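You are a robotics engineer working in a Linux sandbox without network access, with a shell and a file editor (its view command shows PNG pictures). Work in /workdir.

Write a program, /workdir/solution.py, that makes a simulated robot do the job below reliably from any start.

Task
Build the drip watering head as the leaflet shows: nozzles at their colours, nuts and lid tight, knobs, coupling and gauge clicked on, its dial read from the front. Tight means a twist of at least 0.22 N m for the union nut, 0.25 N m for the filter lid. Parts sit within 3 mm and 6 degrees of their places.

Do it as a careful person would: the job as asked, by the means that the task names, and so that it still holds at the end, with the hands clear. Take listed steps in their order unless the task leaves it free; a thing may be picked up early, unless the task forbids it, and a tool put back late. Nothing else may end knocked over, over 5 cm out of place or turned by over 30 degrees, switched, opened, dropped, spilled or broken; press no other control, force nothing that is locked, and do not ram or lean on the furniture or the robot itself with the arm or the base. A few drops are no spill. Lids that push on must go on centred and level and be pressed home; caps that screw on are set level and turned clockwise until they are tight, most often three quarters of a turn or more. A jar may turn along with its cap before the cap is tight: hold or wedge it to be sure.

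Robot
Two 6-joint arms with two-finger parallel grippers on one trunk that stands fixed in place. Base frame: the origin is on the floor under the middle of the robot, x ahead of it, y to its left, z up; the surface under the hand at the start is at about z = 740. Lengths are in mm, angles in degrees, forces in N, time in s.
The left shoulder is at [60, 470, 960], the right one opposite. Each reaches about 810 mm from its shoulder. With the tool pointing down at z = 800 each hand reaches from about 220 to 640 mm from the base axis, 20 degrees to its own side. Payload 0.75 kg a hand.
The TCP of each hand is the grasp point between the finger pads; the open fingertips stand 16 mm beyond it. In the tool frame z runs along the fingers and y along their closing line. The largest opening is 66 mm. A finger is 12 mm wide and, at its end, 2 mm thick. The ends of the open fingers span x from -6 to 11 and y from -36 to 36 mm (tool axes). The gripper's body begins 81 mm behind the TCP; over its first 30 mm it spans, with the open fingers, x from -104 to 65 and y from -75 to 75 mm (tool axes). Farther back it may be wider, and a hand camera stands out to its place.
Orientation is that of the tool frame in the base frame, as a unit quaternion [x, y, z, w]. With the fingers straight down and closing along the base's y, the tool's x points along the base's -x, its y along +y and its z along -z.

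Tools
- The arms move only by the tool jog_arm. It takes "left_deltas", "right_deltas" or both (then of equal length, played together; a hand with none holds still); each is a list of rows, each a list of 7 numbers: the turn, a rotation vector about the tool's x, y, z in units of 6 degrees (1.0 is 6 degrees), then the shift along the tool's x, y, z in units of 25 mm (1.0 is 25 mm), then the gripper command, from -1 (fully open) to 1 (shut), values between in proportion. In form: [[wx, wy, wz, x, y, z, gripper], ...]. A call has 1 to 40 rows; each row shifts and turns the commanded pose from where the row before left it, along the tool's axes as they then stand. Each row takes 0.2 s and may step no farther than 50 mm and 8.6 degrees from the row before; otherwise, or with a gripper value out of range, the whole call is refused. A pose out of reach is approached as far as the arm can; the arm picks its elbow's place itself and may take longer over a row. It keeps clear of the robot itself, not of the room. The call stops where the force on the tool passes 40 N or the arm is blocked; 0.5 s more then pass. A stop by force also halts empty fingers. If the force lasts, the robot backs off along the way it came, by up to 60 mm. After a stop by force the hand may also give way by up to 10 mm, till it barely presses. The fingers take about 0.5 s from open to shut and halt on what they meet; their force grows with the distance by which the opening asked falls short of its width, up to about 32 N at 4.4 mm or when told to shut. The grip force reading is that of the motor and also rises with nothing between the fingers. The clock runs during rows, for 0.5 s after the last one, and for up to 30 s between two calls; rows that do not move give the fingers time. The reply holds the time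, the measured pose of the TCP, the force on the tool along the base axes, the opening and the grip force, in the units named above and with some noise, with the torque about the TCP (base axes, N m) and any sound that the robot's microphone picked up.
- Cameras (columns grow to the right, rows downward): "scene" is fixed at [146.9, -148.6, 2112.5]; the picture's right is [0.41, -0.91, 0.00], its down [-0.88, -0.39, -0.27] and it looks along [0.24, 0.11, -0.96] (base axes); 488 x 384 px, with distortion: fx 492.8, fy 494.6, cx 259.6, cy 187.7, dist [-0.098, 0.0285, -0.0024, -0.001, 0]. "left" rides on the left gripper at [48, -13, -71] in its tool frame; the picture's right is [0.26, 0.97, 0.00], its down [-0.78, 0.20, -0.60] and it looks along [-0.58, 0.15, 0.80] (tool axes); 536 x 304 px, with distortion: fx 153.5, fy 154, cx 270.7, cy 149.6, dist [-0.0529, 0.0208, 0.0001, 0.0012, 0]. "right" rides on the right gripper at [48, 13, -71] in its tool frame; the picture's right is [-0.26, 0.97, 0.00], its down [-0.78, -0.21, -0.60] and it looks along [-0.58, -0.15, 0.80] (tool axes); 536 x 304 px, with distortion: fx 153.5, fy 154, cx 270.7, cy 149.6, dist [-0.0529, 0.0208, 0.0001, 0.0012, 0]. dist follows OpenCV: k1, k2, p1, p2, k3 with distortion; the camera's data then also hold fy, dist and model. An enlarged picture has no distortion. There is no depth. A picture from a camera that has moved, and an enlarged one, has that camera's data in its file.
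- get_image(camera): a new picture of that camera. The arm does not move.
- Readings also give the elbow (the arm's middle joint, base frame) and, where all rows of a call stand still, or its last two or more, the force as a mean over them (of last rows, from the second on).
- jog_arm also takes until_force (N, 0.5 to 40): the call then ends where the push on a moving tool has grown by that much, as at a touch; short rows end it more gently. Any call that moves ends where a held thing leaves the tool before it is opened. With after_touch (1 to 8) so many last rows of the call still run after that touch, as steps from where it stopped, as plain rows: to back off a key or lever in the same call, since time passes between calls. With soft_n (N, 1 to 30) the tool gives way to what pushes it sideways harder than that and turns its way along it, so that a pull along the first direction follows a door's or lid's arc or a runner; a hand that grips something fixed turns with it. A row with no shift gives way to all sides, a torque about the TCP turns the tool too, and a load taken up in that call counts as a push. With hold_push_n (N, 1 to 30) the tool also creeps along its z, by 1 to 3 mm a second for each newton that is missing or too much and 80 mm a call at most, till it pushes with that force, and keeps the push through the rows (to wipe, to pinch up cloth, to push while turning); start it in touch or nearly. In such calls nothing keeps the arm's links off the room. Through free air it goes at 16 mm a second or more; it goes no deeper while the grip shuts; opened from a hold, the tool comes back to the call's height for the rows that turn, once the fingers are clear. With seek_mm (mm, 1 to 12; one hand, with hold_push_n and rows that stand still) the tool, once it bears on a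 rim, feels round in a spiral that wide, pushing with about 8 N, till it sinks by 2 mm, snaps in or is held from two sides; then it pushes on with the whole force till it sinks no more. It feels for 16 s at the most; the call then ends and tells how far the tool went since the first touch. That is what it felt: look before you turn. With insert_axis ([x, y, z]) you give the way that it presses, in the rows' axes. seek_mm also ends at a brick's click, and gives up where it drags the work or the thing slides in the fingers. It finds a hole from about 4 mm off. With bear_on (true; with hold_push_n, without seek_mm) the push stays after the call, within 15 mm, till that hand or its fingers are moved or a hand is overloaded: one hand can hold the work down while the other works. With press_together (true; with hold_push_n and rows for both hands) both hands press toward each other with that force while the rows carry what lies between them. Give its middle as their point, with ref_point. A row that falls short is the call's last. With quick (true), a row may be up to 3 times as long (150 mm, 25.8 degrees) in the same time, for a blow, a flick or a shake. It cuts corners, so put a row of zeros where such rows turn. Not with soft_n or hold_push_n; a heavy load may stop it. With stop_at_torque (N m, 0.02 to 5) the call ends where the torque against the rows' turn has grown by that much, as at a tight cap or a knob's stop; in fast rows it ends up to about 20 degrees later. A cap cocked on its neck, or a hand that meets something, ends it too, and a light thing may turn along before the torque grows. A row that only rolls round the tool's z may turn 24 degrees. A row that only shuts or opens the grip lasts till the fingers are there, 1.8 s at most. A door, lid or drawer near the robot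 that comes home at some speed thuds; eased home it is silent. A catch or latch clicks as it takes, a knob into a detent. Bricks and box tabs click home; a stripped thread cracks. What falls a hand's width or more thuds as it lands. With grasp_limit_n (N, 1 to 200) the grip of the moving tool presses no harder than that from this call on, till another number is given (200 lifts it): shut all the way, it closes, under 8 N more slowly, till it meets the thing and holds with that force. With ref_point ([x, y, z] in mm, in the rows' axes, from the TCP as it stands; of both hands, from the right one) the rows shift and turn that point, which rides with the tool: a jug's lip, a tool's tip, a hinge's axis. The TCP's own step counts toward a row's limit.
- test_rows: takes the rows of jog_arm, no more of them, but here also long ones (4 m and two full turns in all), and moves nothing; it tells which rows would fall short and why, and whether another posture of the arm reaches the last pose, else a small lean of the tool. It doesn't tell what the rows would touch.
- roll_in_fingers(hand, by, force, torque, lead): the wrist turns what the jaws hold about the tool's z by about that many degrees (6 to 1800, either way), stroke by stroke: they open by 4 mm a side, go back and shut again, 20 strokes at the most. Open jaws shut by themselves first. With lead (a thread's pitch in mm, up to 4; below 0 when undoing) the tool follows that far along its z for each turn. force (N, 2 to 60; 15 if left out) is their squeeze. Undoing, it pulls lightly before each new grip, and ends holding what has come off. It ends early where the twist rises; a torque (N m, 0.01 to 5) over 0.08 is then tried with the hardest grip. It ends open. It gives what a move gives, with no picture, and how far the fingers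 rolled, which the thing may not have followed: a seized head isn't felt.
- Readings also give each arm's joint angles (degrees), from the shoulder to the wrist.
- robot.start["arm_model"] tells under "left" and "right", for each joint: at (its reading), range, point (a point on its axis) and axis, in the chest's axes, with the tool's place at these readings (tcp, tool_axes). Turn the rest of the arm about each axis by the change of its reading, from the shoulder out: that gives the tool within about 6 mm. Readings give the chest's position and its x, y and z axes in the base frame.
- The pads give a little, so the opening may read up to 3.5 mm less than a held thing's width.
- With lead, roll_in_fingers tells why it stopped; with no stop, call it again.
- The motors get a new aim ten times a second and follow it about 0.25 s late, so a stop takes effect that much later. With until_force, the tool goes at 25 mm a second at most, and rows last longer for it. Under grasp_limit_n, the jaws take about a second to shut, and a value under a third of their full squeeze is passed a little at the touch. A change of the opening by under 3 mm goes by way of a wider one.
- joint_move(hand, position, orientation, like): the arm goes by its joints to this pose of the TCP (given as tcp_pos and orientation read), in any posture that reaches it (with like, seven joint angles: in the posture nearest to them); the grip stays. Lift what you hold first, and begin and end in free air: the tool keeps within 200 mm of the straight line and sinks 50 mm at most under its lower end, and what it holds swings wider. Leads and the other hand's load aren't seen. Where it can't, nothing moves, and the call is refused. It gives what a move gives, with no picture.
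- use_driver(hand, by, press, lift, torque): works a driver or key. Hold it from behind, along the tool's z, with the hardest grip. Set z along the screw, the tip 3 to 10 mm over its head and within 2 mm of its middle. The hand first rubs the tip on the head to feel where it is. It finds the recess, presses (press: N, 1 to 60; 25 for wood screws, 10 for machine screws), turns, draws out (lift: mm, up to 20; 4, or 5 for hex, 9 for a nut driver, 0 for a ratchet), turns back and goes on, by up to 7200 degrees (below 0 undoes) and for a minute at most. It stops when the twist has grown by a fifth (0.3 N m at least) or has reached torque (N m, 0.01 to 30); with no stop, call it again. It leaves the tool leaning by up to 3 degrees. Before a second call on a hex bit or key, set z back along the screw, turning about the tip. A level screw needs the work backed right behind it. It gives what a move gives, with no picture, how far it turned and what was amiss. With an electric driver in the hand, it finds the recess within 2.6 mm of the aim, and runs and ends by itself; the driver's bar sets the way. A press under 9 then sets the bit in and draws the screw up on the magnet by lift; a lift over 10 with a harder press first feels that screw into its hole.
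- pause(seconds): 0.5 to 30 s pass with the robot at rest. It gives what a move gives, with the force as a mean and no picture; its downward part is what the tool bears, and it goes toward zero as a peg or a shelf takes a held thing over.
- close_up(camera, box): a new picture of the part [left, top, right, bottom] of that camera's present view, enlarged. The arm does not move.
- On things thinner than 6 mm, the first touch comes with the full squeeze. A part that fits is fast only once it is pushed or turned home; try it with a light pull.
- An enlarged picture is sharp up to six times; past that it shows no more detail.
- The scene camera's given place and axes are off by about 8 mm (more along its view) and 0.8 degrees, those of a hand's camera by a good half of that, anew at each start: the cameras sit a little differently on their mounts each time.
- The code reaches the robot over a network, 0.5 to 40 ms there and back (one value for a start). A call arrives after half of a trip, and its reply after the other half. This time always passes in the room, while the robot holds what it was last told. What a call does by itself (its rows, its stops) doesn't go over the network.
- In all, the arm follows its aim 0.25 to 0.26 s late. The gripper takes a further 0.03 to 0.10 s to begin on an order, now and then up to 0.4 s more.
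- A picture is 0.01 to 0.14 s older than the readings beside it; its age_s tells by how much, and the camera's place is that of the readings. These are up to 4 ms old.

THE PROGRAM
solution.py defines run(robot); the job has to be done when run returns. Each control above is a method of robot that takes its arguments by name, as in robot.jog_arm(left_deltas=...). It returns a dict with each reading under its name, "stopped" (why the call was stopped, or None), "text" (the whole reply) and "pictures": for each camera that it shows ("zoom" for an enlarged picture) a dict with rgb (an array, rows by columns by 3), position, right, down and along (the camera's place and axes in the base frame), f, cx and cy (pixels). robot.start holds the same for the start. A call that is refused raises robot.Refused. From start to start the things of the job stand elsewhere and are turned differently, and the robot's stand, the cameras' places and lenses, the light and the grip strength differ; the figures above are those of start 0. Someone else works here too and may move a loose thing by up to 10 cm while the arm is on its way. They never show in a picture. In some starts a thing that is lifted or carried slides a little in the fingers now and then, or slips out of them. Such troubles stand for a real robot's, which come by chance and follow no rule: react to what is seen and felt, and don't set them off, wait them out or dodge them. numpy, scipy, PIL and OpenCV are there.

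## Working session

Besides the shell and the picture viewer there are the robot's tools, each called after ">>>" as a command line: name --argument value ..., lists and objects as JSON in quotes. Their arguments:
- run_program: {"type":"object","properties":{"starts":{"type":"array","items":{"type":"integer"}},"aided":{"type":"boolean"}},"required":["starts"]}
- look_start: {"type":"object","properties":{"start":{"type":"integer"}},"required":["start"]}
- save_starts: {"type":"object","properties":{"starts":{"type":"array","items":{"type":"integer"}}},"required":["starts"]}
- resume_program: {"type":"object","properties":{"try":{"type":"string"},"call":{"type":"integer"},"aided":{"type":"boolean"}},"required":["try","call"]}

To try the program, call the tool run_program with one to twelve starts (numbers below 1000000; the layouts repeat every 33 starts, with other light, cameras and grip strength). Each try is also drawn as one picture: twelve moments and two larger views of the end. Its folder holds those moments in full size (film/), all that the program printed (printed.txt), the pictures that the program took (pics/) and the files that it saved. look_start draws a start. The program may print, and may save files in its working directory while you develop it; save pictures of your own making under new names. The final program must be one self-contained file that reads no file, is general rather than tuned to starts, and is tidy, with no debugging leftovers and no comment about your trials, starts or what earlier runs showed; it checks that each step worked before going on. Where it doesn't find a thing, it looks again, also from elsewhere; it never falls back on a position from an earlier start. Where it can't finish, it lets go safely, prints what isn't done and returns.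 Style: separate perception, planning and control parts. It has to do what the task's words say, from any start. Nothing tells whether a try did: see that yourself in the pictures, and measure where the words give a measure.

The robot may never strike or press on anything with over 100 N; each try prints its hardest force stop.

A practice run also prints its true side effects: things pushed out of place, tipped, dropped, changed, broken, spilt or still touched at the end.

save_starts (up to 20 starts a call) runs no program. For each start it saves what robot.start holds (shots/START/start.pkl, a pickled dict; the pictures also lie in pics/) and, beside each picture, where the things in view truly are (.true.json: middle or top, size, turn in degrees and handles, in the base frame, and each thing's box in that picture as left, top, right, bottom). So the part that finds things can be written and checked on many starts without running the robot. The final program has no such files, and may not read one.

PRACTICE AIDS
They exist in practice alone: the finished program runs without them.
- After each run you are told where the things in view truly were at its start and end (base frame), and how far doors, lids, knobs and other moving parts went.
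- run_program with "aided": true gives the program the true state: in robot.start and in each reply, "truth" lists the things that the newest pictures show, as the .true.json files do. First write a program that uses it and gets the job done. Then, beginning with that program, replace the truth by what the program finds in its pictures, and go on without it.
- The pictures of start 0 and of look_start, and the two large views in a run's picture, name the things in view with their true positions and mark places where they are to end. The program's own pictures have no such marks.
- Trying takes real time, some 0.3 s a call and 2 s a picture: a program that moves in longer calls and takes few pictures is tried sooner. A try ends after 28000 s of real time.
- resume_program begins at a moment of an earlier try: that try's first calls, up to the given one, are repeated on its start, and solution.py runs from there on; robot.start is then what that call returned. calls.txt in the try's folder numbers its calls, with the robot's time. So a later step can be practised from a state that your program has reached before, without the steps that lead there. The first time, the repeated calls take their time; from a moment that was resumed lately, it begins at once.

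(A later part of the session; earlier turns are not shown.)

>>> run_program --starts '[5,12,13,14,22,24,26,30,31,2,4,9]' --aided true

```text
start 5: the program ran to its end; ended at 359 s after 228 calls; force stops 0; side effects: none; picture: runs/041_start5/film.png
truly, at the start (base frame, mm): manifold plate middle [563.0, 39.0, 779.0], turned -89.0 degrees; rubber seal middle [440.0, 400.0, 757.0], turned -90.0 degrees; red nozzle middle [505.0, 330.0, 771.0], turned -90.0 degrees; rubber seal middle [440.0, 330.0, 757.0], turned -90.0 degrees; blue nozzle middle [505.0, 260.0, 771.0], turned -90.0 degrees; rubber seal middle [440.0, 260.0, 757.0], turned -90.0 degrees; yellow nozzle middle [505.0, 400.0, 771.0], turned -90.0 degrees; filter screen middle [308.0, -200.0, 764.0], turned -153.0 degrees; filter gasket middle [455.0, -260.0, 757.0], turned -90.0 degrees; union nut middle [575.0, 405.0, 756.0], turned -90.0 degrees; valve knob middle [643.0, 400.0, 758.0], turned -90.0 degrees; union nut middle [575.0, 330.0, 756.0], turned -90.0 degrees; valve knob middle [643.0, 330.0, 758.0], turned -90.0 degrees; union nut middle [575.0, 255.0, 756.0], turned -90.0 degrees; valve knob middle [643.0, 260.0, 758.0], turned -90.0 degrees; filter lid middle [545.0, -170.0, 763.0], turned -90.0 degrees
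truly, at the end (base frame, mm): manifold plate middle [310.0, 32.0, 779.0], turned -88.0 degrees; rubber seal middle [440.0, 400.0, 757.0], turned -90.0 degrees; red nozzle middle [505.0, 330.0, 771.0], turned -90.0 degrees; rubber seal middle [440.0, 330.0, 757.0], turned -90.0 degrees; blue nozzle middle [505.0, 260.0, 771.0], turned -90.0 degrees; rubber seal middle [440.0, 260.0, 757.0], turned -90.0 degrees; yellow nozzle middle [505.0, 400.0, 771.0], turned -90.0 degrees; filter screen middle [375.0, 35.0, 806.0], turned -136.0 degrees; filter gasket middle [376.0, 33.0, 804.0], turned -91.0 degrees; union nut middle [575.0, 405.0, 756.0], turned -90.0 degrees; valve knob middle [643.0, 400.0, 758.0], turned -90.0 degrees; union nut middle [575.0, 330.0, 756.0], turned -90.0 degrees; valve knob middle [643.0, 330.0, 758.0], turned -90.0 degrees; union nut middle [575.0, 255.0, 756.0], turned -90.0 degrees; valve knob middle [643.0, 260.0, 758.0], turned -90.0 degrees; filter lid middle [545.0, -170.0, 763.0], turned -90.0 degrees

start 12: the program ran to its end; ended at 284 s after 189 calls; force stops 0; side effects: none; picture: runs/041_start12/film.png
truly, at the start (base frame, mm): manifold plate middle [395.0, -32.0, 779.0], turned 179.0 degrees; rubber seal middle [440.0, 350.0, 757.0], turned -90.0 degrees; red nozzle middle [505.0, 280.0, 771.0], turned -90.0 degrees; rubber seal middle [440.0, 280.0, 757.0], turned -90.0 degrees; blue nozzle middle [505.0, 210.0, 771.0], turned -90.0 degrees; rubber seal middle [440.0, 210.0, 757.0], turned -90.0 degrees; yellow nozzle middle [505.0, 350.0, 771.0], turned -90.0 degrees; filter screen middle [469.0, -405.0, 772.0], turned 15.0 degrees; filter gasket middle [455.0, -310.0, 757.0], turned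 -90.0 degrees; union nut middle [575.0, 355.0, 756.0], turned -90.0 degrees; valve knob middle [643.0, 350.0, 758.0], turned -90.0 degrees; union nut middle [584.0, 292.0, 756.0], turned 121.0 degrees; valve knob middle [643.0, 280.0, 758.0], turned -90.0 degrees; union nut middle [567.0, 225.0, 756.0], turned -118.0 degrees; valve knob middle [643.0, 210.0, 758.0], turned -90.0 degrees; filter lid middle [545.0, -220.0, 763.0], turned -90.0 degrees
truly, at the end (base frame, mm): manifold plate middle [355.0, 13.0, 779.0], turned 179.0 degrees; rubber seal middle [440.0, 350.0, 757.0], turned -90.0 degrees; red nozzle middle [505.0, 280.0, 771.0], turned -90.0 degrees; rubber seal middle [440.0, 280.0, 757.0], turned -90.0 degrees; blue nozzle middle [505.0, 210.0, 771.0], turned -90.0 degrees; rubber seal middle [440.0, 210.0, 757.0], turned -90.0 degrees; yellow nozzle middle [505.0, 350.0, 771.0], turned -90.0 degrees; filter screen middle [354.0, -53.0, 806.0], turned 60.0 degrees; filter gasket middle [353.0, -53.0, 804.0], turned -41.0 degrees; union nut middle [575.0, 355.0, 756.0], turned -90.0 degrees; valve knob middle [643.0, 350.0, 758.0], turned -90.0 degrees; union nut middle [584.0, 292.0, 756.0], turned 121.0 degrees; valve knob middle [643.0, 280.0, 758.0], turned -90.0 degrees; union nut middle [567.0, 225.0, 756.0], turned -118.0 degrees; valve knob middle [643.0, 210.0, 758.0], turned -90.0 degrees; filter lid middle [545.0, -220.0, 763.0], turned -90.0 degrees

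start 13: the program ran to its end; ended at 337 s after 195 calls; force stops 0; side effects: none; picture: runs/041_start13/film.png
truly, at the start (base frame, mm): manifold plate middle [545.0, 100.0, 779.0], turned -86.0 degrees; red nozzle middle [505.0, 380.0, 771.0], turned -90.0 degrees; rubber seal middle [440.0, 380.0, 757.0], turned -90.0 degrees; blue nozzle middle [505.0, 310.0, 771.0], turned -90.0 degrees; rubber seal middle [440.0, 310.0, 757.0], turned -90.0 degrees; yellow nozzle middle [505.0, 450.0, 771.0], turned -90.0 degrees; filter screen middle [652.0, -59.0, 772.0], turned -93.0 degrees; filter gasket middle [446.0, -212.0, 757.0], turned -90.0 degrees; union nut middle [575.0, 455.0, 756.0], turned -90.0 degrees; valve knob middle [643.0, 450.0, 758.0], turned -90.0 degrees; union nut middle [575.0, 380.0, 756.0], turned -90.0 degrees; valve knob middle [659.0, 393.0, 758.0], turned -12.0 degrees; union nut middle [575.0, 305.0, 756.0], turned -90.0 degrees; valve knob middle [662.0, 297.0, 758.0], turned -75.0 degrees; filter lid middle [536.0, -121.0, 763.0], turned -90.0 degrees; hose coupling middle [536.0, -216.0, 774.0], turned -90.0 degrees
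truly, at the end (base frame, mm): manifold plate middle [313.0, 69.0, 779.0], turned -83.0 degrees; rubber seal middle [440.0, 450.0, 757.0], turned -90.0 degrees; red nozzle middle [505.0, 380.0, 771.0], turned -90.0 degrees; rubber seal middle [440.0, 380.0, 757.0], turned -90.0 degrees; blue nozzle middle [505.0, 310.0, 771.0], turned -90.0 degrees; rubber seal middle [440.0, 310.0, 757.0], turned -90.0 degrees; yellow nozzle middle [505.0, 450.0, 771.0], turned -90.0 degrees; filter screen middle [652.0, -59.0, 772.0], turned -93.0 degrees; filter gasket middle [379.0, 78.0, 804.0], turned -23.0 degrees; union nut middle [575.0, 455.0, 756.0], turned -90.0 degrees; valve knob middle [643.0, 450.0, 758.0], turned -90.0 degrees; union nut middle [575.0, 380.0, 756.0], turned -90.0 degrees; valve knob middle [659.0, 393.0, 758.0], turned -12.0 degrees; union nut middle [575.0, 305.0, 756.0], turned -90.0 degrees; valve knob middle [662.0, 297.0, 758.0], turned -75.0 degrees; filter lid middle [536.0, -121.0, 763.0], turned -90.0 degrees
Trouble: no way to take the filter screen at [653. -56. 772.]
Trouble: no way to take the filter screen at [653. -56. 772.]
Trouble: no way to take the filter screen at [653. -56. 772.]

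start 14: the program ran to its end; ended at 326 s after 219 calls; force stops 0; side effects: none; picture: runs/041_start14/film.png
truly, at the start (base frame, mm): manifold plate middle [485.0, 40.0, 779.0], turned -165.0 degrees; rubber seal middle [442.0, 392.0, 757.0], turned -91.0 degrees; red nozzle middle [506.0, 321.0, 771.0], turned -91.0 degrees; rubber seal middle [441.0, 322.0, 757.0], turned -91.0 degrees; blue nozzle middle [505.0, 251.0, 771.0], turned -91.0 degrees; rubber seal middle [440.0, 252.0, 757.0], turned -91.0 degrees; yellow nozzle middle [507.0, 391.0, 771.0], turned -91.0 degrees; filter screen middle [445.0, -147.0, 772.0], turned -13.0 degrees; filter gasket middle [417.0, -277.0, 757.0], turned -96.0 degrees; union nut middle [577.0, 395.0, 756.0], turned -91.0 degrees; valve knob middle [645.0, 389.0, 758.0], turned -91.0 degrees; union nut middle [576.0, 320.0, 756.0], turned -91.0 degrees; valve knob middle [632.0, 333.0, 758.0], turned -109.0 degrees; union nut middle [575.0, 245.0, 756.0], turned -91.0 degrees; valve knob middle [643.0, 249.0, 758.0], turned -91.0 degrees; filter lid middle [523.0, -209.0, 763.0], turned 178.0 degrees
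truly, at the end (base frame, mm): manifold plate middle [359.0, 12.0, 779.0], turned -166.0 degrees; rubber seal middle [442.0, 392.0, 757.0], turned -91.0 degrees; red nozzle middle [506.0, 321.0, 771.0], turned -91.0 degrees; rubber seal middle [441.0, 322.0, 757.0], turned -91.0 degrees; blue nozzle middle [505.0, 251.0, 771.0], turned -91.0 degrees; rubber seal middle [440.0, 252.0, 757.0], turned -91.0 degrees; yellow nozzle middle [507.0, 391.0, 771.0], turned -91.0 degrees; filter screen middle [376.0, -52.0, 806.0], turned 1.0 degrees; filter gasket middle [375.0, -52.0, 804.0], turned -73.0 degrees; union nut middle [577.0, 395.0, 756.0], turned -91.0 degrees; valve knob middle [645.0, 389.0, 758.0], turned -91.0 degrees; union nut middle [576.0, 320.0, 756.0], turned -91.0 degrees; valve knob middle [632.0, 333.0, 758.0], turned -109.0 degrees; union nut middle [575.0, 245.0, 756.0], turned -91.0 degrees; valve knob middle [643.0, 249.0, 758.0], turned -91.0 degrees; filter lid middle [523.0, -209.0, 763.0], turned 178.0 degrees
Trouble: the fingers closed to 0 mm on the filter gasket

start 22: the program ran to its end; ended at 315 s after 202 calls; force stops 0; side effects: none; picture: runs/041_start22/film.png
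truly, at the start (base frame, mm): manifold plate middle [492.0, -47.0, 779.0], turned -168.0 degrees; rubber seal middle [440.0, 300.0, 757.0], turned -90.0 degrees; red nozzle middle [505.0, 230.0, 771.0], turned -90.0 degrees; rubber seal middle [440.0, 230.0, 757.0], turned -90.0 degrees; blue nozzle middle [505.0, 160.0, 771.0], turned -90.0 degrees; rubber seal middle [440.0, 160.0, 757.0], turned -90.0 degrees; yellow nozzle middle [505.0, 300.0, 771.0], turned -90.0 degrees; filter screen middle [327.0, -211.0, 764.0], turned -12.0 degrees; filter gasket middle [446.0, -348.0, 757.0], turned -89.0 degrees; union nut middle [575.0, 305.0, 756.0], turned -90.0 degrees; valve knob middle [643.0, 300.0, 758.0], turned -90.0 degrees; union nut middle [561.0, 239.0, 756.0], turned 44.0 degrees; valve knob middle [643.0, 230.0, 758.0], turned -90.0 degrees; union nut middle [575.0, 155.0, 756.0], turned -90.0 degrees; valve knob middle [643.0, 160.0, 758.0], turned -90.0 degrees; filter lid middle [534.0, -257.0, 763.0], turned -89.0 degrees
truly, at the end (base frame, mm): manifold plate middle [341.0, -40.0, 779.0], turned -166.0 degrees; rubber seal middle [440.0, 300.0, 757.0], turned -90.0 degrees; red nozzle middle [505.0, 230.0, 771.0], turned -90.0 degrees; rubber seal middle [440.0, 230.0, 757.0], turned -90.0 degrees; blue nozzle middle [505.0, 160.0, 771.0], turned -90.0 degrees; rubber seal middle [440.0, 160.0, 757.0], turned -90.0 degrees; yellow nozzle middle [505.0, 300.0, 771.0], turned -90.0 degrees; filter screen middle [357.0, -104.0, 806.0], turned -13.0 degrees; filter gasket middle [358.0, -104.0, 804.0], turned -64.0 degrees; union nut middle [575.0, 305.0, 756.0], turned -90.0 degrees; valve knob middle [643.0, 300.0, 758.0], turned -90.0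 degrees; union nut middle [561.0, 239.0, 756.0], turned 44.0 degrees; valve knob middle [643.0, 230.0, 758.0], turned -90.0 degrees; union nut middle [575.0, 155.0, 756.0], turned -90.0 degrees; valve knob middle [643.0, 160.0, 758.0], turned -90.0 degrees; filter lid middle [534.0, -258.0, 763.0], turned -89.0 degrees

start 24: the program ran to its end; ended at 414 s after 260 calls; force stops 0; side effects: none; picture: runs/041_start24/film.png
truly, at the start (base frame, mm): manifold plate middle [534.0, 49.0, 779.0], turned -87.0 degrees; rubber seal middle [440.0, 400.0, 757.0], turned -90.0 degrees; red nozzle middle [505.0, 330.0, 771.0], turned -90.0 degrees; rubber seal middle [440.0, 330.0, 757.0], turned -90.0 degrees; blue nozzle middle [505.0, 260.0, 771.0], turned -90.0 degrees; rubber seal middle [440.0, 260.0, 757.0], turned -90.0 degrees; yellow nozzle middle [505.0, 400.0, 771.0], turned -90.0 degrees; filter screen middle [336.0, 70.0, 764.0], turned -154.0 degrees; filter gasket middle [455.0, -260.0, 757.0], turned -90.0 degrees; union nut middle [575.0, 405.0, 756.0], turned -90.0 degrees; valve knob middle [643.0, 400.0, 758.0], turned -90.0 degrees; union nut middle [559.0, 347.0, 756.0], turned 180.0 degrees; valve knob middle [643.0, 330.0, 758.0], turned -90.0 degrees; union nut middle [562.0, 281.0, 756.0], turned -44.0 degrees; valve knob middle [625.0, 262.0, 758.0], turned -126.0 degrees; filter lid middle [545.0, -170.0, 763.0], turned -90.0 degrees
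truly, at the end (base frame, mm): manifold plate middle [318.0, 33.0, 779.0], turned -83.0 degrees; rubber seal middle [440.0, 400.0, 757.0], turned -90.0 degrees; red nozzle middle [505.0, 330.0, 771.0], turned -90.0 degrees; rubber seal middle [440.0, 330.0, 757.0], turned -90.0 degrees; blue nozzle middle [505.0, 260.0, 771.0], turned -90.0 degrees; rubber seal middle [440.0, 260.0, 757.0], turned -90.0 degrees; yellow nozzle middle [505.0, 400.0, 771.0], turned -90.0 degrees; filter screen middle [383.0, 41.0, 806.0], turned -152.0 degrees; filter gasket middle [383.0, 41.0, 804.0], turned -85.0 degrees; union nut middle [575.0, 405.0, 756.0], turned -90.0 degrees; valve knob middle [643.0, 400.0, 758.0], turned -90.0 degrees; union nut middle [559.0, 347.0, 756.0], turned 180.0 degrees; valve knob middle [643.0, 330.0, 758.0], turned -90.0 degrees; union nut middle [562.0, 281.0, 756.0], turned -44.0 degrees; valve knob middle [625.0, 262.0, 758.0], turned -126.0 degrees; filter lid middle [545.0, -170.0, 763.0], turned -90.0 degrees

start 26: the program ran to its end; ended at 371 s after 238 calls; force stops 0; side effects: none; picture: runs/041_start26/film.png
truly, at the start (base frame, mm): manifold plate middle [518.0, 43.0, 779.0], turned -87.0 degrees; rubber seal middle [440.0, 400.0, 757.0], turned -90.0 degrees; red nozzle middle [505.0, 330.0, 771.0], turned -90.0 degrees; rubber seal middle [440.0, 330.0, 757.0], turned -90.0 degrees; blue nozzle middle [505.0, 260.0, 771.0], turned -90.0 degrees; rubber seal middle [440.0, 260.0, 757.0], turned -90.0 degrees; yellow nozzle middle [505.0, 400.0, 771.0], turned -90.0 degrees; filter screen middle [342.0, -150.0, 764.0], turned -104.0 degrees; filter gasket middle [455.0, -260.0, 757.0], turned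 -90.0 degrees; union nut middle [577.0, 422.0, 756.0], turned 162.0 degrees; valve knob middle [643.0, 400.0, 758.0], turned -90.0 degrees; union nut middle [575.0, 330.0, 756.0], turned -90.0 degrees; valve knob middle [655.0, 331.0, 758.0], turned 57.0 degrees; union nut middle [592.0, 253.0, 756.0], turned 13.0 degrees; valve knob middle [643.0, 260.0, 758.0], turned -90.0 degrees; filter lid middle [545.0, -170.0, 763.0], turned -90.0 degrees
truly, at the end (base frame, mm): manifold plate middle [313.0, 28.0, 779.0], turned -85.0 degrees; rubber seal middle [440.0, 400.0, 757.0], turned -90.0 degrees; red nozzle middle [505.0, 330.0, 771.0], turned -90.0 degrees; rubber seal middle [440.0, 330.0, 757.0], turned -90.0 degrees; blue nozzle middle [505.0, 260.0, 771.0], turned -90.0 degrees; rubber seal middle [440.0, 260.0, 757.0], turned -90.0 degrees; yellow nozzle middle [505.0, 400.0, 771.0], turned -90.0 degrees; filter screen middle [380.0, 35.0, 806.0], turned -83.0 degrees; filter gasket middle [378.0, 34.0, 804.0], turned 8.0 degrees; union nut middle [577.0, 422.0, 756.0], turned 162.0 degrees; valve knob middle [643.0, 400.0, 758.0], turned -90.0 degrees; union nut middle [575.0, 330.0, 756.0], turned -90.0 degrees; valve knob middle [655.0, 331.0, 758.0], turned 57.0 degrees; union nut middle [592.0, 253.0, 756.0], turned 13.0 degrees; valve knob middle [643.0, 260.0, 758.0], turned -90.0 degrees; filter lid middle [545.0, -169.0, 763.0], turned -90.0 degrees
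Trouble: the fingers closed to 0 mm on the filter gasket

start 30: the program ran to its end; ended at 400 s after 248 calls; force stops 0; side effects: none; picture: runs/041_start30/film.png
truly, at the start (base frame, mm): manifold plate middle [556.0, 52.0, 779.0], turned -88.0 degrees; rubber seal middle [440.0, 400.0, 757.0], turned -90.0 degrees; red nozzle middle [505.0, 330.0, 771.0], turned -90.0 degrees; rubber seal middle [440.0, 330.0, 757.0], turned -90.0 degrees; blue nozzle middle [505.0, 260.0, 771.0], turned -90.0 degrees; rubber seal middle [440.0, 260.0, 757.0], turned -90.0 degrees; yellow nozzle middle [505.0, 400.0, 771.0], turned -90.0 degrees; filter screen middle [370.0, 40.0, 764.0], turned -36.0 degrees; filter gasket middle [455.0, -260.0, 757.0], turned -90.0 degrees; union nut middle [575.0, 405.0, 756.0], turned -90.0 degrees; valve knob middle [643.0, 400.0, 758.0], turned -90.0 degrees; union nut middle [575.0, 330.0, 756.0], turned -90.0 degrees; valve knob middle [643.0, 330.0, 758.0], turned -90.0 degrees; union nut middle [567.0, 276.0, 756.0], turned 94.0 degrees; valve knob middle [650.0, 278.0, 758.0], turned 26.0 degrees; filter lid middle [540.0, -152.0, 763.0], turned -13.0 degrees
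truly, at the end (base frame, mm): manifold plate middle [315.0, 47.0, 779.0], turned -88.0 degrees; rubber seal middle [440.0, 400.0, 757.0], turned -90.0 degrees; red nozzle middle [505.0, 330.0, 771.0], turned -90.0 degrees; rubber seal middle [440.0, 330.0, 757.0], turned -90.0 degrees; blue nozzle middle [505.0, 260.0, 771.0], turned -90.0 degrees; rubber seal middle [440.0, 260.0, 757.0], turned -90.0 degrees; yellow nozzle middle [505.0, 400.0, 771.0], turned -90.0 degrees; filter screen middle [380.0, 50.0, 806.0], turned -34.0 degrees; filter gasket middle [381.0, 48.0, 804.0], turned -106.0 degrees; union nut middle [575.0, 405.0, 756.0], turned -90.0 degrees; valve knob middle [643.0, 400.0, 758.0], turned -90.0 degrees; union nut middle [575.0, 330.0, 756.0], turned -90.0 degrees; valve knob middle [643.0, 330.0, 758.0], turned -90.0 degrees; union nut middle [567.0, 276.0, 756.0], turned 94.0 degrees; valve knob middle [650.0, 278.0, 758.0], turned 26.0 degrees; filter lid middle [541.0, -153.0, 763.0], turned -12.0 degrees

start 31: the program ran to its end; ended at 292 s after 189 calls; force stops 0; side effects: none; picture: runs/041_start31/film.png
truly, at the start (base frame, mm): manifold plate middle [449.0, 47.0, 779.0], turned -95.0 degrees; rubber seal middle [440.0, 400.0, 757.0], turned -90.0 degrees; red nozzle middle [505.0, 330.0, 771.0], turned -90.0 degrees; rubber seal middle [440.0, 330.0, 757.0], turned -90.0 degrees; blue nozzle middle [505.0, 260.0, 771.0], turned -90.0 degrees; rubber seal middle [440.0, 260.0, 757.0], turned -90.0 degrees; yellow nozzle middle [505.0, 400.0, 771.0], turned -90.0 degrees; filter screen middle [423.0, -349.0, 772.0], turned 13.0 degrees; filter gasket middle [455.0, -260.0, 757.0], turned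 -90.0 degrees; union nut middle [589.0, 411.0, 756.0], turned 148.0 degrees; valve knob middle [643.0, 400.0, 758.0], turned -90.0 degrees; union nut middle [575.0, 330.0, 756.0], turned -90.0 degrees; valve knob middle [643.0, 330.0, 758.0], turned -90.0 degrees; union nut middle [568.0, 238.0, 756.0], turned -139.0 degrees; valve knob middle [661.0, 246.0, 758.0], turned 169.0 degrees; filter lid middle [545.0, -170.0, 763.0], turned -90.0 degrees
truly, at the end (base frame, mm): manifold plate middle [319.0, 37.0, 779.0], turned -95.0 degrees; rubber seal middle [440.0, 400.0, 757.0], turned -90.0 degrees; red nozzle middle [505.0, 330.0, 771.0], turned -90.0 degrees; rubber seal middle [440.0, 330.0, 757.0], turned -90.0 degrees; blue nozzle middle [505.0, 260.0, 771.0], turned -90.0 degrees; rubber seal middle [440.0, 260.0, 757.0], turned -90.0 degrees; yellow nozzle middle [505.0, 400.0, 771.0], turned -90.0 degrees; filter screen middle [385.0, 32.0, 806.0], turned 62.0 degrees; filter gasket middle [384.0, 31.0, 804.0], turned -93.0 degrees; union nut middle [589.0, 411.0, 756.0], turned 148.0 degrees; valve knob middle [643.0, 400.0, 758.0], turned -90.0 degrees; union nut middle [575.0, 330.0, 756.0], turned -90.0 degrees; valve knob middle [643.0, 330.0, 758.0], turned -90.0 degrees; union nut middle [568.0, 238.0, 756.0], turned -139.0 degrees; valve knob middle [661.0, 246.0, 758.0], turned 169.0 degrees; filter lid middle [545.0, -170.0, 763.0], turned -90.0 degrees

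start 2: the program ran to its end; ended at 484 s after 309 calls; force stops 0; side effects: none; picture: runs/041_start2/film.png
truly, at the start (base frame, mm): manifold plate middle [541.0, 46.0, 779.0], turned -97.0 degrees; rubber seal middle [440.0, 400.0, 757.0], turned -90.0 degrees; red nozzle middle [505.0, 330.0, 771.0], turned -90.0 degrees; rubber seal middle [440.0, 330.0, 757.0], turned -90.0 degrees; blue nozzle middle [505.0, 260.0, 771.0], turned -90.0 degrees; rubber seal middle [440.0, 260.0, 757.0], turned -90.0 degrees; yellow nozzle middle [505.0, 400.0, 771.0], turned -90.0 degrees; filter screen middle [580.0, -333.0, 772.0], turned 160.0 degrees; filter gasket middle [449.0, -266.0, 757.0], turned -87.0 degrees; union nut middle [574.0, 422.0, 756.0], turned -45.0 degrees; valve knob middle [643.0, 400.0, 758.0], turned -90.0 degrees; union nut middle [571.0, 344.0, 756.0], turned -156.0 degrees; valve knob middle [643.0, 330.0, 758.0], turned -90.0 degrees; union nut middle [575.0, 255.0, 756.0], turned -90.0 degrees; valve knob middle [643.0, 260.0, 758.0], turned -90.0 degrees; filter lid middle [534.0, -171.0, 763.0], turned -87.0 degrees
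truly, at the end (base frame, mm): manifold plate middle [312.0, 39.0, 779.0], turned -95.0 degrees; rubber seal middle [440.0, 400.0, 757.0], turned -90.0 degrees; red nozzle middle [505.0, 330.0, 771.0], turned -90.0 degrees; rubber seal middle [440.0, 330.0, 757.0], turned -90.0 degrees; blue nozzle middle [505.0, 260.0, 771.0], turned -90.0 degrees; rubber seal middle [440.0, 260.0, 757.0], turned -90.0 degrees; yellow nozzle middle [505.0, 400.0, 771.0], turned -90.0 degrees; filter screen middle [379.0, 33.0, 806.0], turned -160.0 degrees; filter gasket middle [386.0, 31.0, 815.0], turned -89.0 degrees; union nut middle [574.0, 422.0, 756.0], turned -45.0 degrees; valve knob middle [643.0, 400.0, 758.0], turned -90.0 degrees; union nut middle [571.0, 344.0, 756.0], turned -156.0 degrees; valve knob middle [643.0, 330.0, 758.0], turned -90.0 degrees; union nut middle [575.0, 255.0, 756.0], turned -90.0 degrees; valve knob middle [643.0, 260.0, 758.0], turned -90.0 degrees; filter lid middle [534.0, -172.0, 763.0], turned -87.0 degrees
Trouble: the filter gasket is not seen in its place
Trouble: stopped in row 8 (left hand): the held thing left the tool; the commanded pose is now the measured one
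Trouble: the filter gasket is not seen in its place
Trouble: stopped in row 7 (right hand): the held thing left the tool; the commanded pose is now the measured one

start 4: the program ran to its end; ended at 447 s after 286 calls; force stops 0; side effects: none; picture: runs/041_start4/film.png
truly, at the start (base frame, mm): manifold plate middle [532.0, -44.0, 779.0], turned -89.0 degrees; rubber seal middle [440.0, 300.0, 757.0], turned -90.0 degrees; red nozzle middle [505.0, 230.0, 771.0], turned -90.0 degrees; rubber seal middle [440.0, 230.0, 757.0], turned -90.0 degrees; blue nozzle middle [505.0, 160.0, 771.0], turned -90.0 degrees; rubber seal middle [440.0, 160.0, 757.0], turned -90.0 degrees; yellow nozzle middle [505.0, 300.0, 771.0], turned -90.0 degrees; filter screen middle [429.0, -425.0, 772.0], turned 55.0 degrees; filter gasket middle [423.0, -362.0, 757.0], turned -83.0 degrees; union nut middle [575.0, 305.0, 756.0], turned -90.0 degrees; valve knob middle [643.0, 300.0, 758.0], turned -90.0 degrees; union nut middle [576.0, 213.0, 756.0], turned -118.0 degrees; valve knob middle [643.0, 230.0, 758.0], turned -90.0 degrees; union nut middle [575.0, 155.0, 756.0], turned -90.0 degrees; valve knob middle [633.0, 179.0, 758.0], turned -162.0 degrees; filter lid middle [502.0, -262.0, 763.0], turned -83.0 degrees
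truly, at the end (base frame, mm): manifold plate middle [314.0, -43.0, 779.0], turned -88.0 degrees; rubber seal middle [440.0, 300.0, 757.0], turned -90.0 degrees; red nozzle middle [505.0, 230.0, 771.0], turned -90.0 degrees; rubber seal middle [440.0, 230.0, 757.0], turned -90.0 degrees; blue nozzle middle [505.0, 160.0, 771.0], turned -90.0 degrees; rubber seal middle [440.0, 160.0, 757.0], turned -90.0 degrees; yellow nozzle middle [505.0, 300.0, 771.0], turned -90.0 degrees; filter screen middle [381.0, -40.0, 806.0], turned 101.0 degrees; filter gasket middle [369.0, -27.0, 812.0], turned -61.0 degrees; union nut middle [575.0, 305.0, 756.0], turned -90.0 degrees; valve knob middle [643.0, 300.0, 758.0], turned -90.0 degrees; union nut middle [576.0, 213.0, 756.0], turned -118.0 degrees; valve knob middle [643.0, 230.0, 758.0], turned -90.0 degrees; union nut middle [575.0, 155.0, 756.0], turned -90.0 degrees; valve knob middle [633.0, 179.0, 758.0], turned -162.0 degrees; filter lid middle [502.0, -261.0, 763.0], turned -84.0 degrees
Trouble: the filter gasket is not seen in its place
Trouble: the filter screen is not seen in its place
Trouble: stopped in row 4 (right hand): the held thing left the tool; the commanded pose is now the measured one
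Trouble: no filter gasket is to be found
Trouble: no filter gasket is to be found

start 9: the program ran to its end; ended at 453 s after 294 calls; force stops 0; side effects: none; picture: runs/041_start9/film.png
truly, at the start (base frame, mm): manifold plate middle [533.0, -52.0, 779.0], turned -91.0 degrees; rubber seal middle [440.0, 300.0, 757.0], turned -90.0 degrees; red nozzle middle [505.0, 230.0, 771.0], turned -90.0 degrees; rubber seal middle [440.0, 230.0, 757.0], turned -90.0 degrees; blue nozzle middle [505.0, 160.0, 771.0], turned -90.0 degrees; rubber seal middle [440.0, 160.0, 757.0], turned -90.0 degrees; yellow nozzle middle [505.0, 300.0, 771.0], turned -90.0 degrees; filter screen middle [564.0, -212.0, 772.0], turned -23.0 degrees; filter gasket middle [448.0, -355.0, 757.0], turned -94.0 degrees; union nut middle [577.0, 289.0, 756.0], turned -28.0 degrees; valve knob middle [643.0, 300.0, 758.0], turned -90.0 degrees; union nut middle [575.0, 230.0, 756.0], turned -90.0 degrees; valve knob middle [643.0, 230.0, 758.0], turned -90.0 degrees; union nut middle [575.0, 155.0, 756.0], turned -90.0 degrees; valve knob middle [625.0, 171.0, 758.0], turned 31.0 degrees; filter lid middle [544.0, -271.0, 763.0], turned -94.0 degrees
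truly, at the end (base frame, mm): manifold plate middle [317.0, -40.0, 779.0], turned -94.0 degrees; rubber seal middle [440.0, 300.0, 757.0], turned -90.0 degrees; red nozzle middle [505.0, 230.0, 771.0], turned -90.0 degrees; rubber seal middle [440.0, 230.0, 757.0], turned -90.0 degrees; blue nozzle middle [505.0, 160.0, 771.0], turned -90.0 degrees; rubber seal middle [440.0, 160.0, 757.0], turned -90.0 degrees; yellow nozzle middle [505.0, 300.0, 771.0], turned -90.0 degrees; filter screen middle [387.0, -44.0, 808.0], turned 3.0 degrees; filter gasket middle [395.0, -43.0, 813.0], turned -60.0 degrees; union nut middle [577.0, 289.0, 756.0], turned -28.0 degrees; valve knob middle [643.0, 300.0, 758.0], turned -90.0 degrees; union nut middle [575.0, 230.0, 756.0], turned -90.0 degrees; valve knob middle [643.0, 230.0, 758.0], turned -90.0 degrees; union nut middle [575.0, 155.0, 756.0], turned -90.0 degrees; valve knob middle [625.0, 171.0, 758.0], turned 31.0 degrees; filter lid middle [544.0, -272.0, 763.0], turned -94.0 degrees
Trouble: the filter gasket is not seen in its place
Trouble: the filter screen is not seen in its place
Trouble: no filter gasket is to be found
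Trouble: no filter gasket is to be found
Trouble: no filter gasket is to be found
```

```bash
cd /workdir && for s in 5 12 13 14 22 24 26 30 31 2 4 9; do echo "== $s"; sed -n '/OFFSET/,$p' runs/041_start$s/log.txt | grep -h 'OFFSET\|RESULT\|TRUTH\|PRINT\|closed\|SEATED\|pressed\|PRESS' | sed "s/'filter gasket', //g" | cut -c1-150 | head -32; done
```

```text
== 5
 297.1 OFFSET 3.7697197589627756
 325.7   closed 4.6 10.2
 353.9   SEATED True True 0.94 78 [ 0.3 -1.2  0.9  1.   1.7]  v60
 353.9 RESULT 0 True True [('filter screen', [375.0, 35.0, 806.0], -136.0, 0), ([376.0, 33.0, 804.0], -91.0, 0)]
== 12
 208.5 OFFSET 2.5890571740887296
 236.2   closed 3.1 11.5
 257.1   SEATED False False 1.00 109 [  0.3  -1.1  11.4 -16.4  29.9]  v53
 259.1   SEATED True False 1.00 135 [ 0.2 -1.2 11.4 23.5 -6.8]  v55
 259.1 TRUTH before [([354.0, -55.0, 815.0], -43.0, 23)]
 259.1  PRESS [ 10.76 -19.51   0.  ]
 280.1  pressed False 86.3(-3.0,6.8)F0/4 83.2(-3.1,6.7)F0/4 83.1(-3.2,6.6)F0/6 83.1(-3.2,6.5)F0/5 73.3(-2.3,6.5)F0/3 70.9(-2.9,5.9)F0/4 69.8(-3.2,6.1)
 280.1 TRUTH after [([353.0, -53.0, 804.0], -41.0, 0)]
 280.1   SEATED True True 1.00 84 [-1.1  0.2  0.3  5.2  1.3]  v58
 280.1 RESULT 0 True True [('filter screen', [354.0, -53.0, 806.0], 60.0, 0), ([353.0, -53.0, 804.0], -41.0, 0)]
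== 13
 280.2 OFFSET 2.4747417696365637
 317.9   closed 2.8 11.2
 332.6   SEATED True True 0.97 68 [-0.3  1.2  1.2 -0.1 -0.6]  v57
 332.6 RESULT 0 True True [('filter screen', [652.0, -59.0, 772.0], -93.0, 0), ([379.0, 78.0, 804.0], -23.0, 0)]
== 14
 220.4 OFFSET 2.938273348266168
 249.3   closed 0.0 22.7
 250.4 PRINT Trouble: the fingers closed to 0 mm on the filter gasket
 275.7   SEATED False True 0.83 72 [ 4.8  0.5  1.5  0.4 -6.5]  v52
 278.4   SEATED True True 0.90 86 [ 0.6 -0.2  0.5 -0.3 -1.3]  v54
 296.0   closed 3.6 9.7
 322.0   SEATED True True 0.98 89 [-1.4 -0.9  0.4 -2.1  1.1]  v64
 322.0 RESULT 1 True True [('filter screen', [376.0, -52.0, 806.0], 1.0, 0), ([375.0, -52.0, 804.0], -73.0, 0)]
== 22
 238.8 OFFSET 2.3461080835222448
 264.1   closed 2.7 10.1
 287.2   SEATED True False 0.93 111 [ -0.6  -1.5  11.4  16.9 -21.3]  v48
 287.2 TRUTH before [([355.0, -106.0, 815.0], -62.0, 23)]
 287.2  PRESS [ -6.29 -20.43   0.  ]
 311.5  pressed False 83.1(4.0,7.6)F0/4 80.1(3.9,7.9)F0/8 78.6(3.3,9.8)F0/21 78.7(3.4,10.0)F0/20 78.6(3.1,9.8)F0/28 78.5(3.1,9.9)F0/19 78.3(2.7,9.5)F0
 311.5 TRUTH after [([358.0, -104.0, 804.0], -64.0, 0)]
 311.5   SEATED True True 1.00 61 [ 0.2 -0.1  0.7  1.5  1.5]  v51
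 311.5 RESULT 0 True True [('filter screen', [357.0, -104.0, 806.0], -13.0, 0), ([358.0, -104.0, 804.0], -64.0, 0)]
== 24
 357.6 OFFSET 3.300691070940707
 382.8   closed 4.1 10.4
 409.0   SEATED True True 0.92 103 [-1.   0.3  0.2 -1.2  0.4]  v70
 409.0 RESULT 0 True True [('filter screen', [383.0, 41.0, 806.0], -152.0, 0), ([383.0, 41.0, 804.0], -85.0, 0)]
== 26
 276.5 OFFSET 2.4846461065631553
 297.3   closed 0.0 16.1
 298.3 PRINT Trouble: the fingers closed to 0 mm on the filter gasket
 318.3   SEATED True True 0.87 85 [ 1.7 -0.5  3.  -0.9 -3. ]  v58
 338.9   closed 3.7 11.1
 366.5   SEATED True True 1.00 76 [-1.4  0.2  0.6 -0.7  0.9]  v68
 366.5 RESULT 1 True True [('filter screen', [380.0, 35.0, 806.0], -83.0, 0), ([378.0, 34.0, 804.0], 8.0, 0)]
== 30
 339.6 OFFSET 3.951886414986908
 364.9   closed 2.9 11.5
 395.7   SEATED True True 0.98 89 [-0.4 -0.7  0.7  0.3  2.2]  v67
 395.7 RESULT 0 True True [('filter screen', [380.0, 50.0, 806.0], -34.0, 0), ([381.0, 48.0, 804.0], -106.0, 0)]
== 31
 235.5 OFFSET 2.861913547796086
 261.6   closed 4.2 10.6
 287.7   SEATED True True 1.00 82 [-0.6 -1.2  1.1  2.   0.6]  v57
 287.7 RESULT 0 True True [('filter screen', [385.0, 32.0, 806.0], 62.0, 0), ([384.0, 31.0, 804.0], -93.0, 0)]
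== 2
 269.1 OFFSET 4.140183168710471
 295.6   closed 4.3 11.4
 324.8   SEATED True False 0.94 135 [ 2.7 -1.3 12.7 17.1 20.3]  v58
 324.8 TRUTH before [([382.0, 32.0, 816.0], -95.0, 26)]
 324.8  PRESS [ -3.53 -19.27   0.  ]
 354.9  pressed False 84.9(1.1,7.4)F0/11 84.5(1.3,7.6)F0/9 84.6(1.2,7.7)F0/9 84.5(1.4,8.0)F0/15 71.6(0.7,7.3)F0/4 67.8(0.6,6.6)F0/11 64.4(0.7,7.1)F0/5
 354.9 TRUTH after [([386.0, 32.0, 815.0], -91.0, 31)]
 354.9   SEATED False False 0.85 119 [ 6.7 -1.1 11.9  6.4 29.4]  v61
 358.1   SEATED False False 0.84 133 [ 6.6 -0.9 11.9 28.  17.4]  v63
 360.9   SEATED False False 0.49 49 [ 5.2  0.3  6.1 19.3 14.7]  v65
 365.0   SEATED False False 0.60 121 [ 6.7 -1.2 11.7  6.3 29.1]  v67
 365.0 PRINT Trouble: the filter gasket is not seen in its place
 379.1   SEATED False True 0.91 74 [ 3.9 -0.8  1.6 -0.5 -3.8]  v71
 381.8   SEATED True True 0.86 78 [ 1.5 -0.4  0.4  0.2 -0.9]  v73
 393.0   closed 57.7 8.6
 396.2 PRINT Trouble: stopped in row 8 (left hand): the held thing left the tool; the commanded pose is now the measured one
 413.8   SEATED False False 0.76 94 [ 3.8 -6.2  4.6 26.5 17.5]  v79
 416.6   SEATED False False 0.43 152 [ 0.7 -3.4 16.1 20.1 15.6]  v81
 420.6   SEATED False False 0.91 43 [ 6.2 -6.3  5.6 23.  17.1]  v83
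 420.6 PRINT Trouble: the filter gasket is not seen in its place
 434.7   SEATED True True 0.84 87 [ 1.  -0.2  2.4 -0.2 -0.6]  v87
 459.2   closed 56.3 9.1
 462.0 PRINT Trouble: stopped in row 7 (right hand): the held thing left the tool; the commanded pose is now the measured one
 477.1 RESULT 3 False False [('filter screen', [379.0, 33.0, 806.0], -160.0, 0), ([386.0, 31.0, 815.0], -89.0, 30)]
== 4
 271.0 OFFSET 3.1328173556438514
 294.2   closed 3.7 10.1
 317.3   SEATED True False 0.89 131 [ -1.6   1.5  12.3  -5.4 -23.9]  v57
 317.3 TRUTH before [([379.0, -38.0, 815.0], -39.0, 23)]
 317.3  PRESS [17.84 11.32  0.  ]
 340.5  pressed False 84.4(-4.6,-3.9)F0/12 84.2(-4.7,-3.8)F0/7 84.2(-4.8,-3.6)F0/11 84.2(-4.9,-3.4)F0/11 72.6(-5.7,-4.9)F0/4 69.2(-5.2,-5.2)F0/12 64.9
 340.5 TRUTH after [([371.0, -33.0, 813.0], -37.0, 43)]
 340.5   SEATED False False 0.50 62 [-0.9  3.8  4.  14.7 -9.7]  v60
 342.8   SEATED False False 0.69 89 [ -7.8   4.7   4.8  20.4 -49.3]  v62
 345.7   SEATED False False 0.10 79 [ -2.8  -3.4  10.4 -13.3  27.1]  v64
 349.8   SEATED False False 0.44 77 [-0.7  6.5 -1.5 21.9 -3.5]  v66
 349.8 PRINT Trouble: the filter gasket is not seen in its place
 364.1   SEATED False True 0.87 87 [-4.6  3.4  0.9 -1.1 -4.2]  v70
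 366.8   SEATED False True 0.81 89 [-1.8  1.5  1.4 -3.7 -7.6]  v72
 370.7   SEATED False True 0.71 102 [-7.4  4.3  3.3  0.3 -1.3]  v74
 370.7 PRINT Trouble: the filter screen is not seen in its place
 383.1   closed 56.6 9.9
 388.2 PRINT Trouble: stopped in row 4 (right hand): the held thing left the tool; the commanded pose is now the measured one
 404.8   SEATED False True 0.10 91 [ 4.9  6.   2.   3.7 -1.7]  v81
 407.6   SEATED False False 0.01 78 [ 0.4 -4.   3.8 14.3 14.1]  v83
 411.6   SEATED False True 0.41 63 [-1.7  4.2  2.3 -3.8 -7.2]  v85
 411.6 PRINT Trouble: no filter gasket is to be found
 425.6   SEATED False True 0.11 91 [ 5.4  6.3  1.3  3.8 -2. ]  v89
 428.5   SEATED False False 0.06 96 [-5.7 -5.1  6.6 -7.  42.6]  v91
 432.5   SEATED False True 0.34 39 [-1.8  3.2  2.7  0.7 -6.1]  v93
 432.5 PRINT Trouble: no filter gasket is to be found
 439.4 RESULT 3 False False [('filter screen', [381.0, -40.0, 806.0], 101.0, 0), ([369.0, -27.0, 812.0], -61.0, 59)]
== 9
 276.6 OFFSET 4.042160110855878
 304.1   closed 2.9 11.6
 331.4   SEATED True False 1.00 126 [ 4.1  0.4 13.4 16.6 24.5]  v56
 331.4 TRUTH before [([389.0, -43.0, 815.0], -51.0, 27)]
 331.4  PRESS [  4.65 -17.69   0.  ]
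 356.1  pressed False 84.5(-1.6,6.9)F0/5 84.2(-1.9,7.3)F0/13 84.3(-2.0,7.3)F0/8 84.2(-2.1,7.5)F0/11 71.0(-1.0,7.6)F0/4 69.8(-0.9,7.3)F0/3 65.2(-2.1,8.
 356.1 TRUTH after [([395.0, -43.0, 813.0], -60.0, 43)]
 356.1   SEATED False False 0.56 43 [ 8.   1.   6.5 37.  28.1]  v59
 359.3   SEATED False False 0.11 103 [  1.1  -3.7   5.9   3.9 -17.9]  v61
 362.5   SEATED False False 0.38 60 [ 5.3 -0.7  3.4 21.4 27.2]  v63
 366.5   SEATED False True 0.00 26 [ 5.1  1.4 -3.6  0.4  0.9]  v65
 366.5 PRINT Trouble: the filter gasket is not seen in its place
 380.5   SEATED False True 0.77 85 [ 4.1 -0.4  0.2 -1.   5.5]  v69
 383.2   SEATED False True 0.81 91 [1.  0.7 2.2 0.  9. ]  v71
 387.1   SEATED False True 0.77 86 [ 1.2  0.3  1.4 -0.3  9.1]  v73
 387.1 PRINT Trouble: the filter screen is not seen in its place
 390.1   SEATED False False 0.10 90 [  0.1  -4.9   4.1  -4.8 -28. ]  v75
 392.9   SEATED False False 0.51 47 [ 5.6 -0.5  3.9 23.2 28.9]  v77
 397.0   SEATED False True 0.02 75 [ 1.6 -6.3 -0.9 -3.3  4.9]  v79
 397.0 PRINT Trouble: no filter gasket is to be found
 411.6   SEATED False True 0.19 88 [ 3.1 -3.9 -3.1 -3.7  2.8]  v83
 414.5   SEATED False False 0.43 48 [ 6.8  0.2  6.7 32.5 25.7]  v85
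 418.5   SEATED False True 0.00 25 [ 5.   1.4 -3.1  0.4  1.3]  v87
 418.5 PRINT Trouble: no filter gasket is to be found
 432.2   SEATED False False 0.11 100 [  0.   -5.7   4.1   8.9 -18.4]  v91
 435.1   SEATED False False 0.17 80 [  2.8  -4.8  -1.1  -5.5 -28.3]  v93
 439.1   SEATED False True 0.00 19 [ 4.6  1.4 -2.7 -0.6  1.8]  v95
 439.1 PRINT Trouble: no filter gasket is to be found
 445.8 RESULT 3 False False [('filter screen', [387.0, -44.0, 808.0], 3.0, 11), ([395.0, -43.0, 813.0], -60.0, 43)]
```

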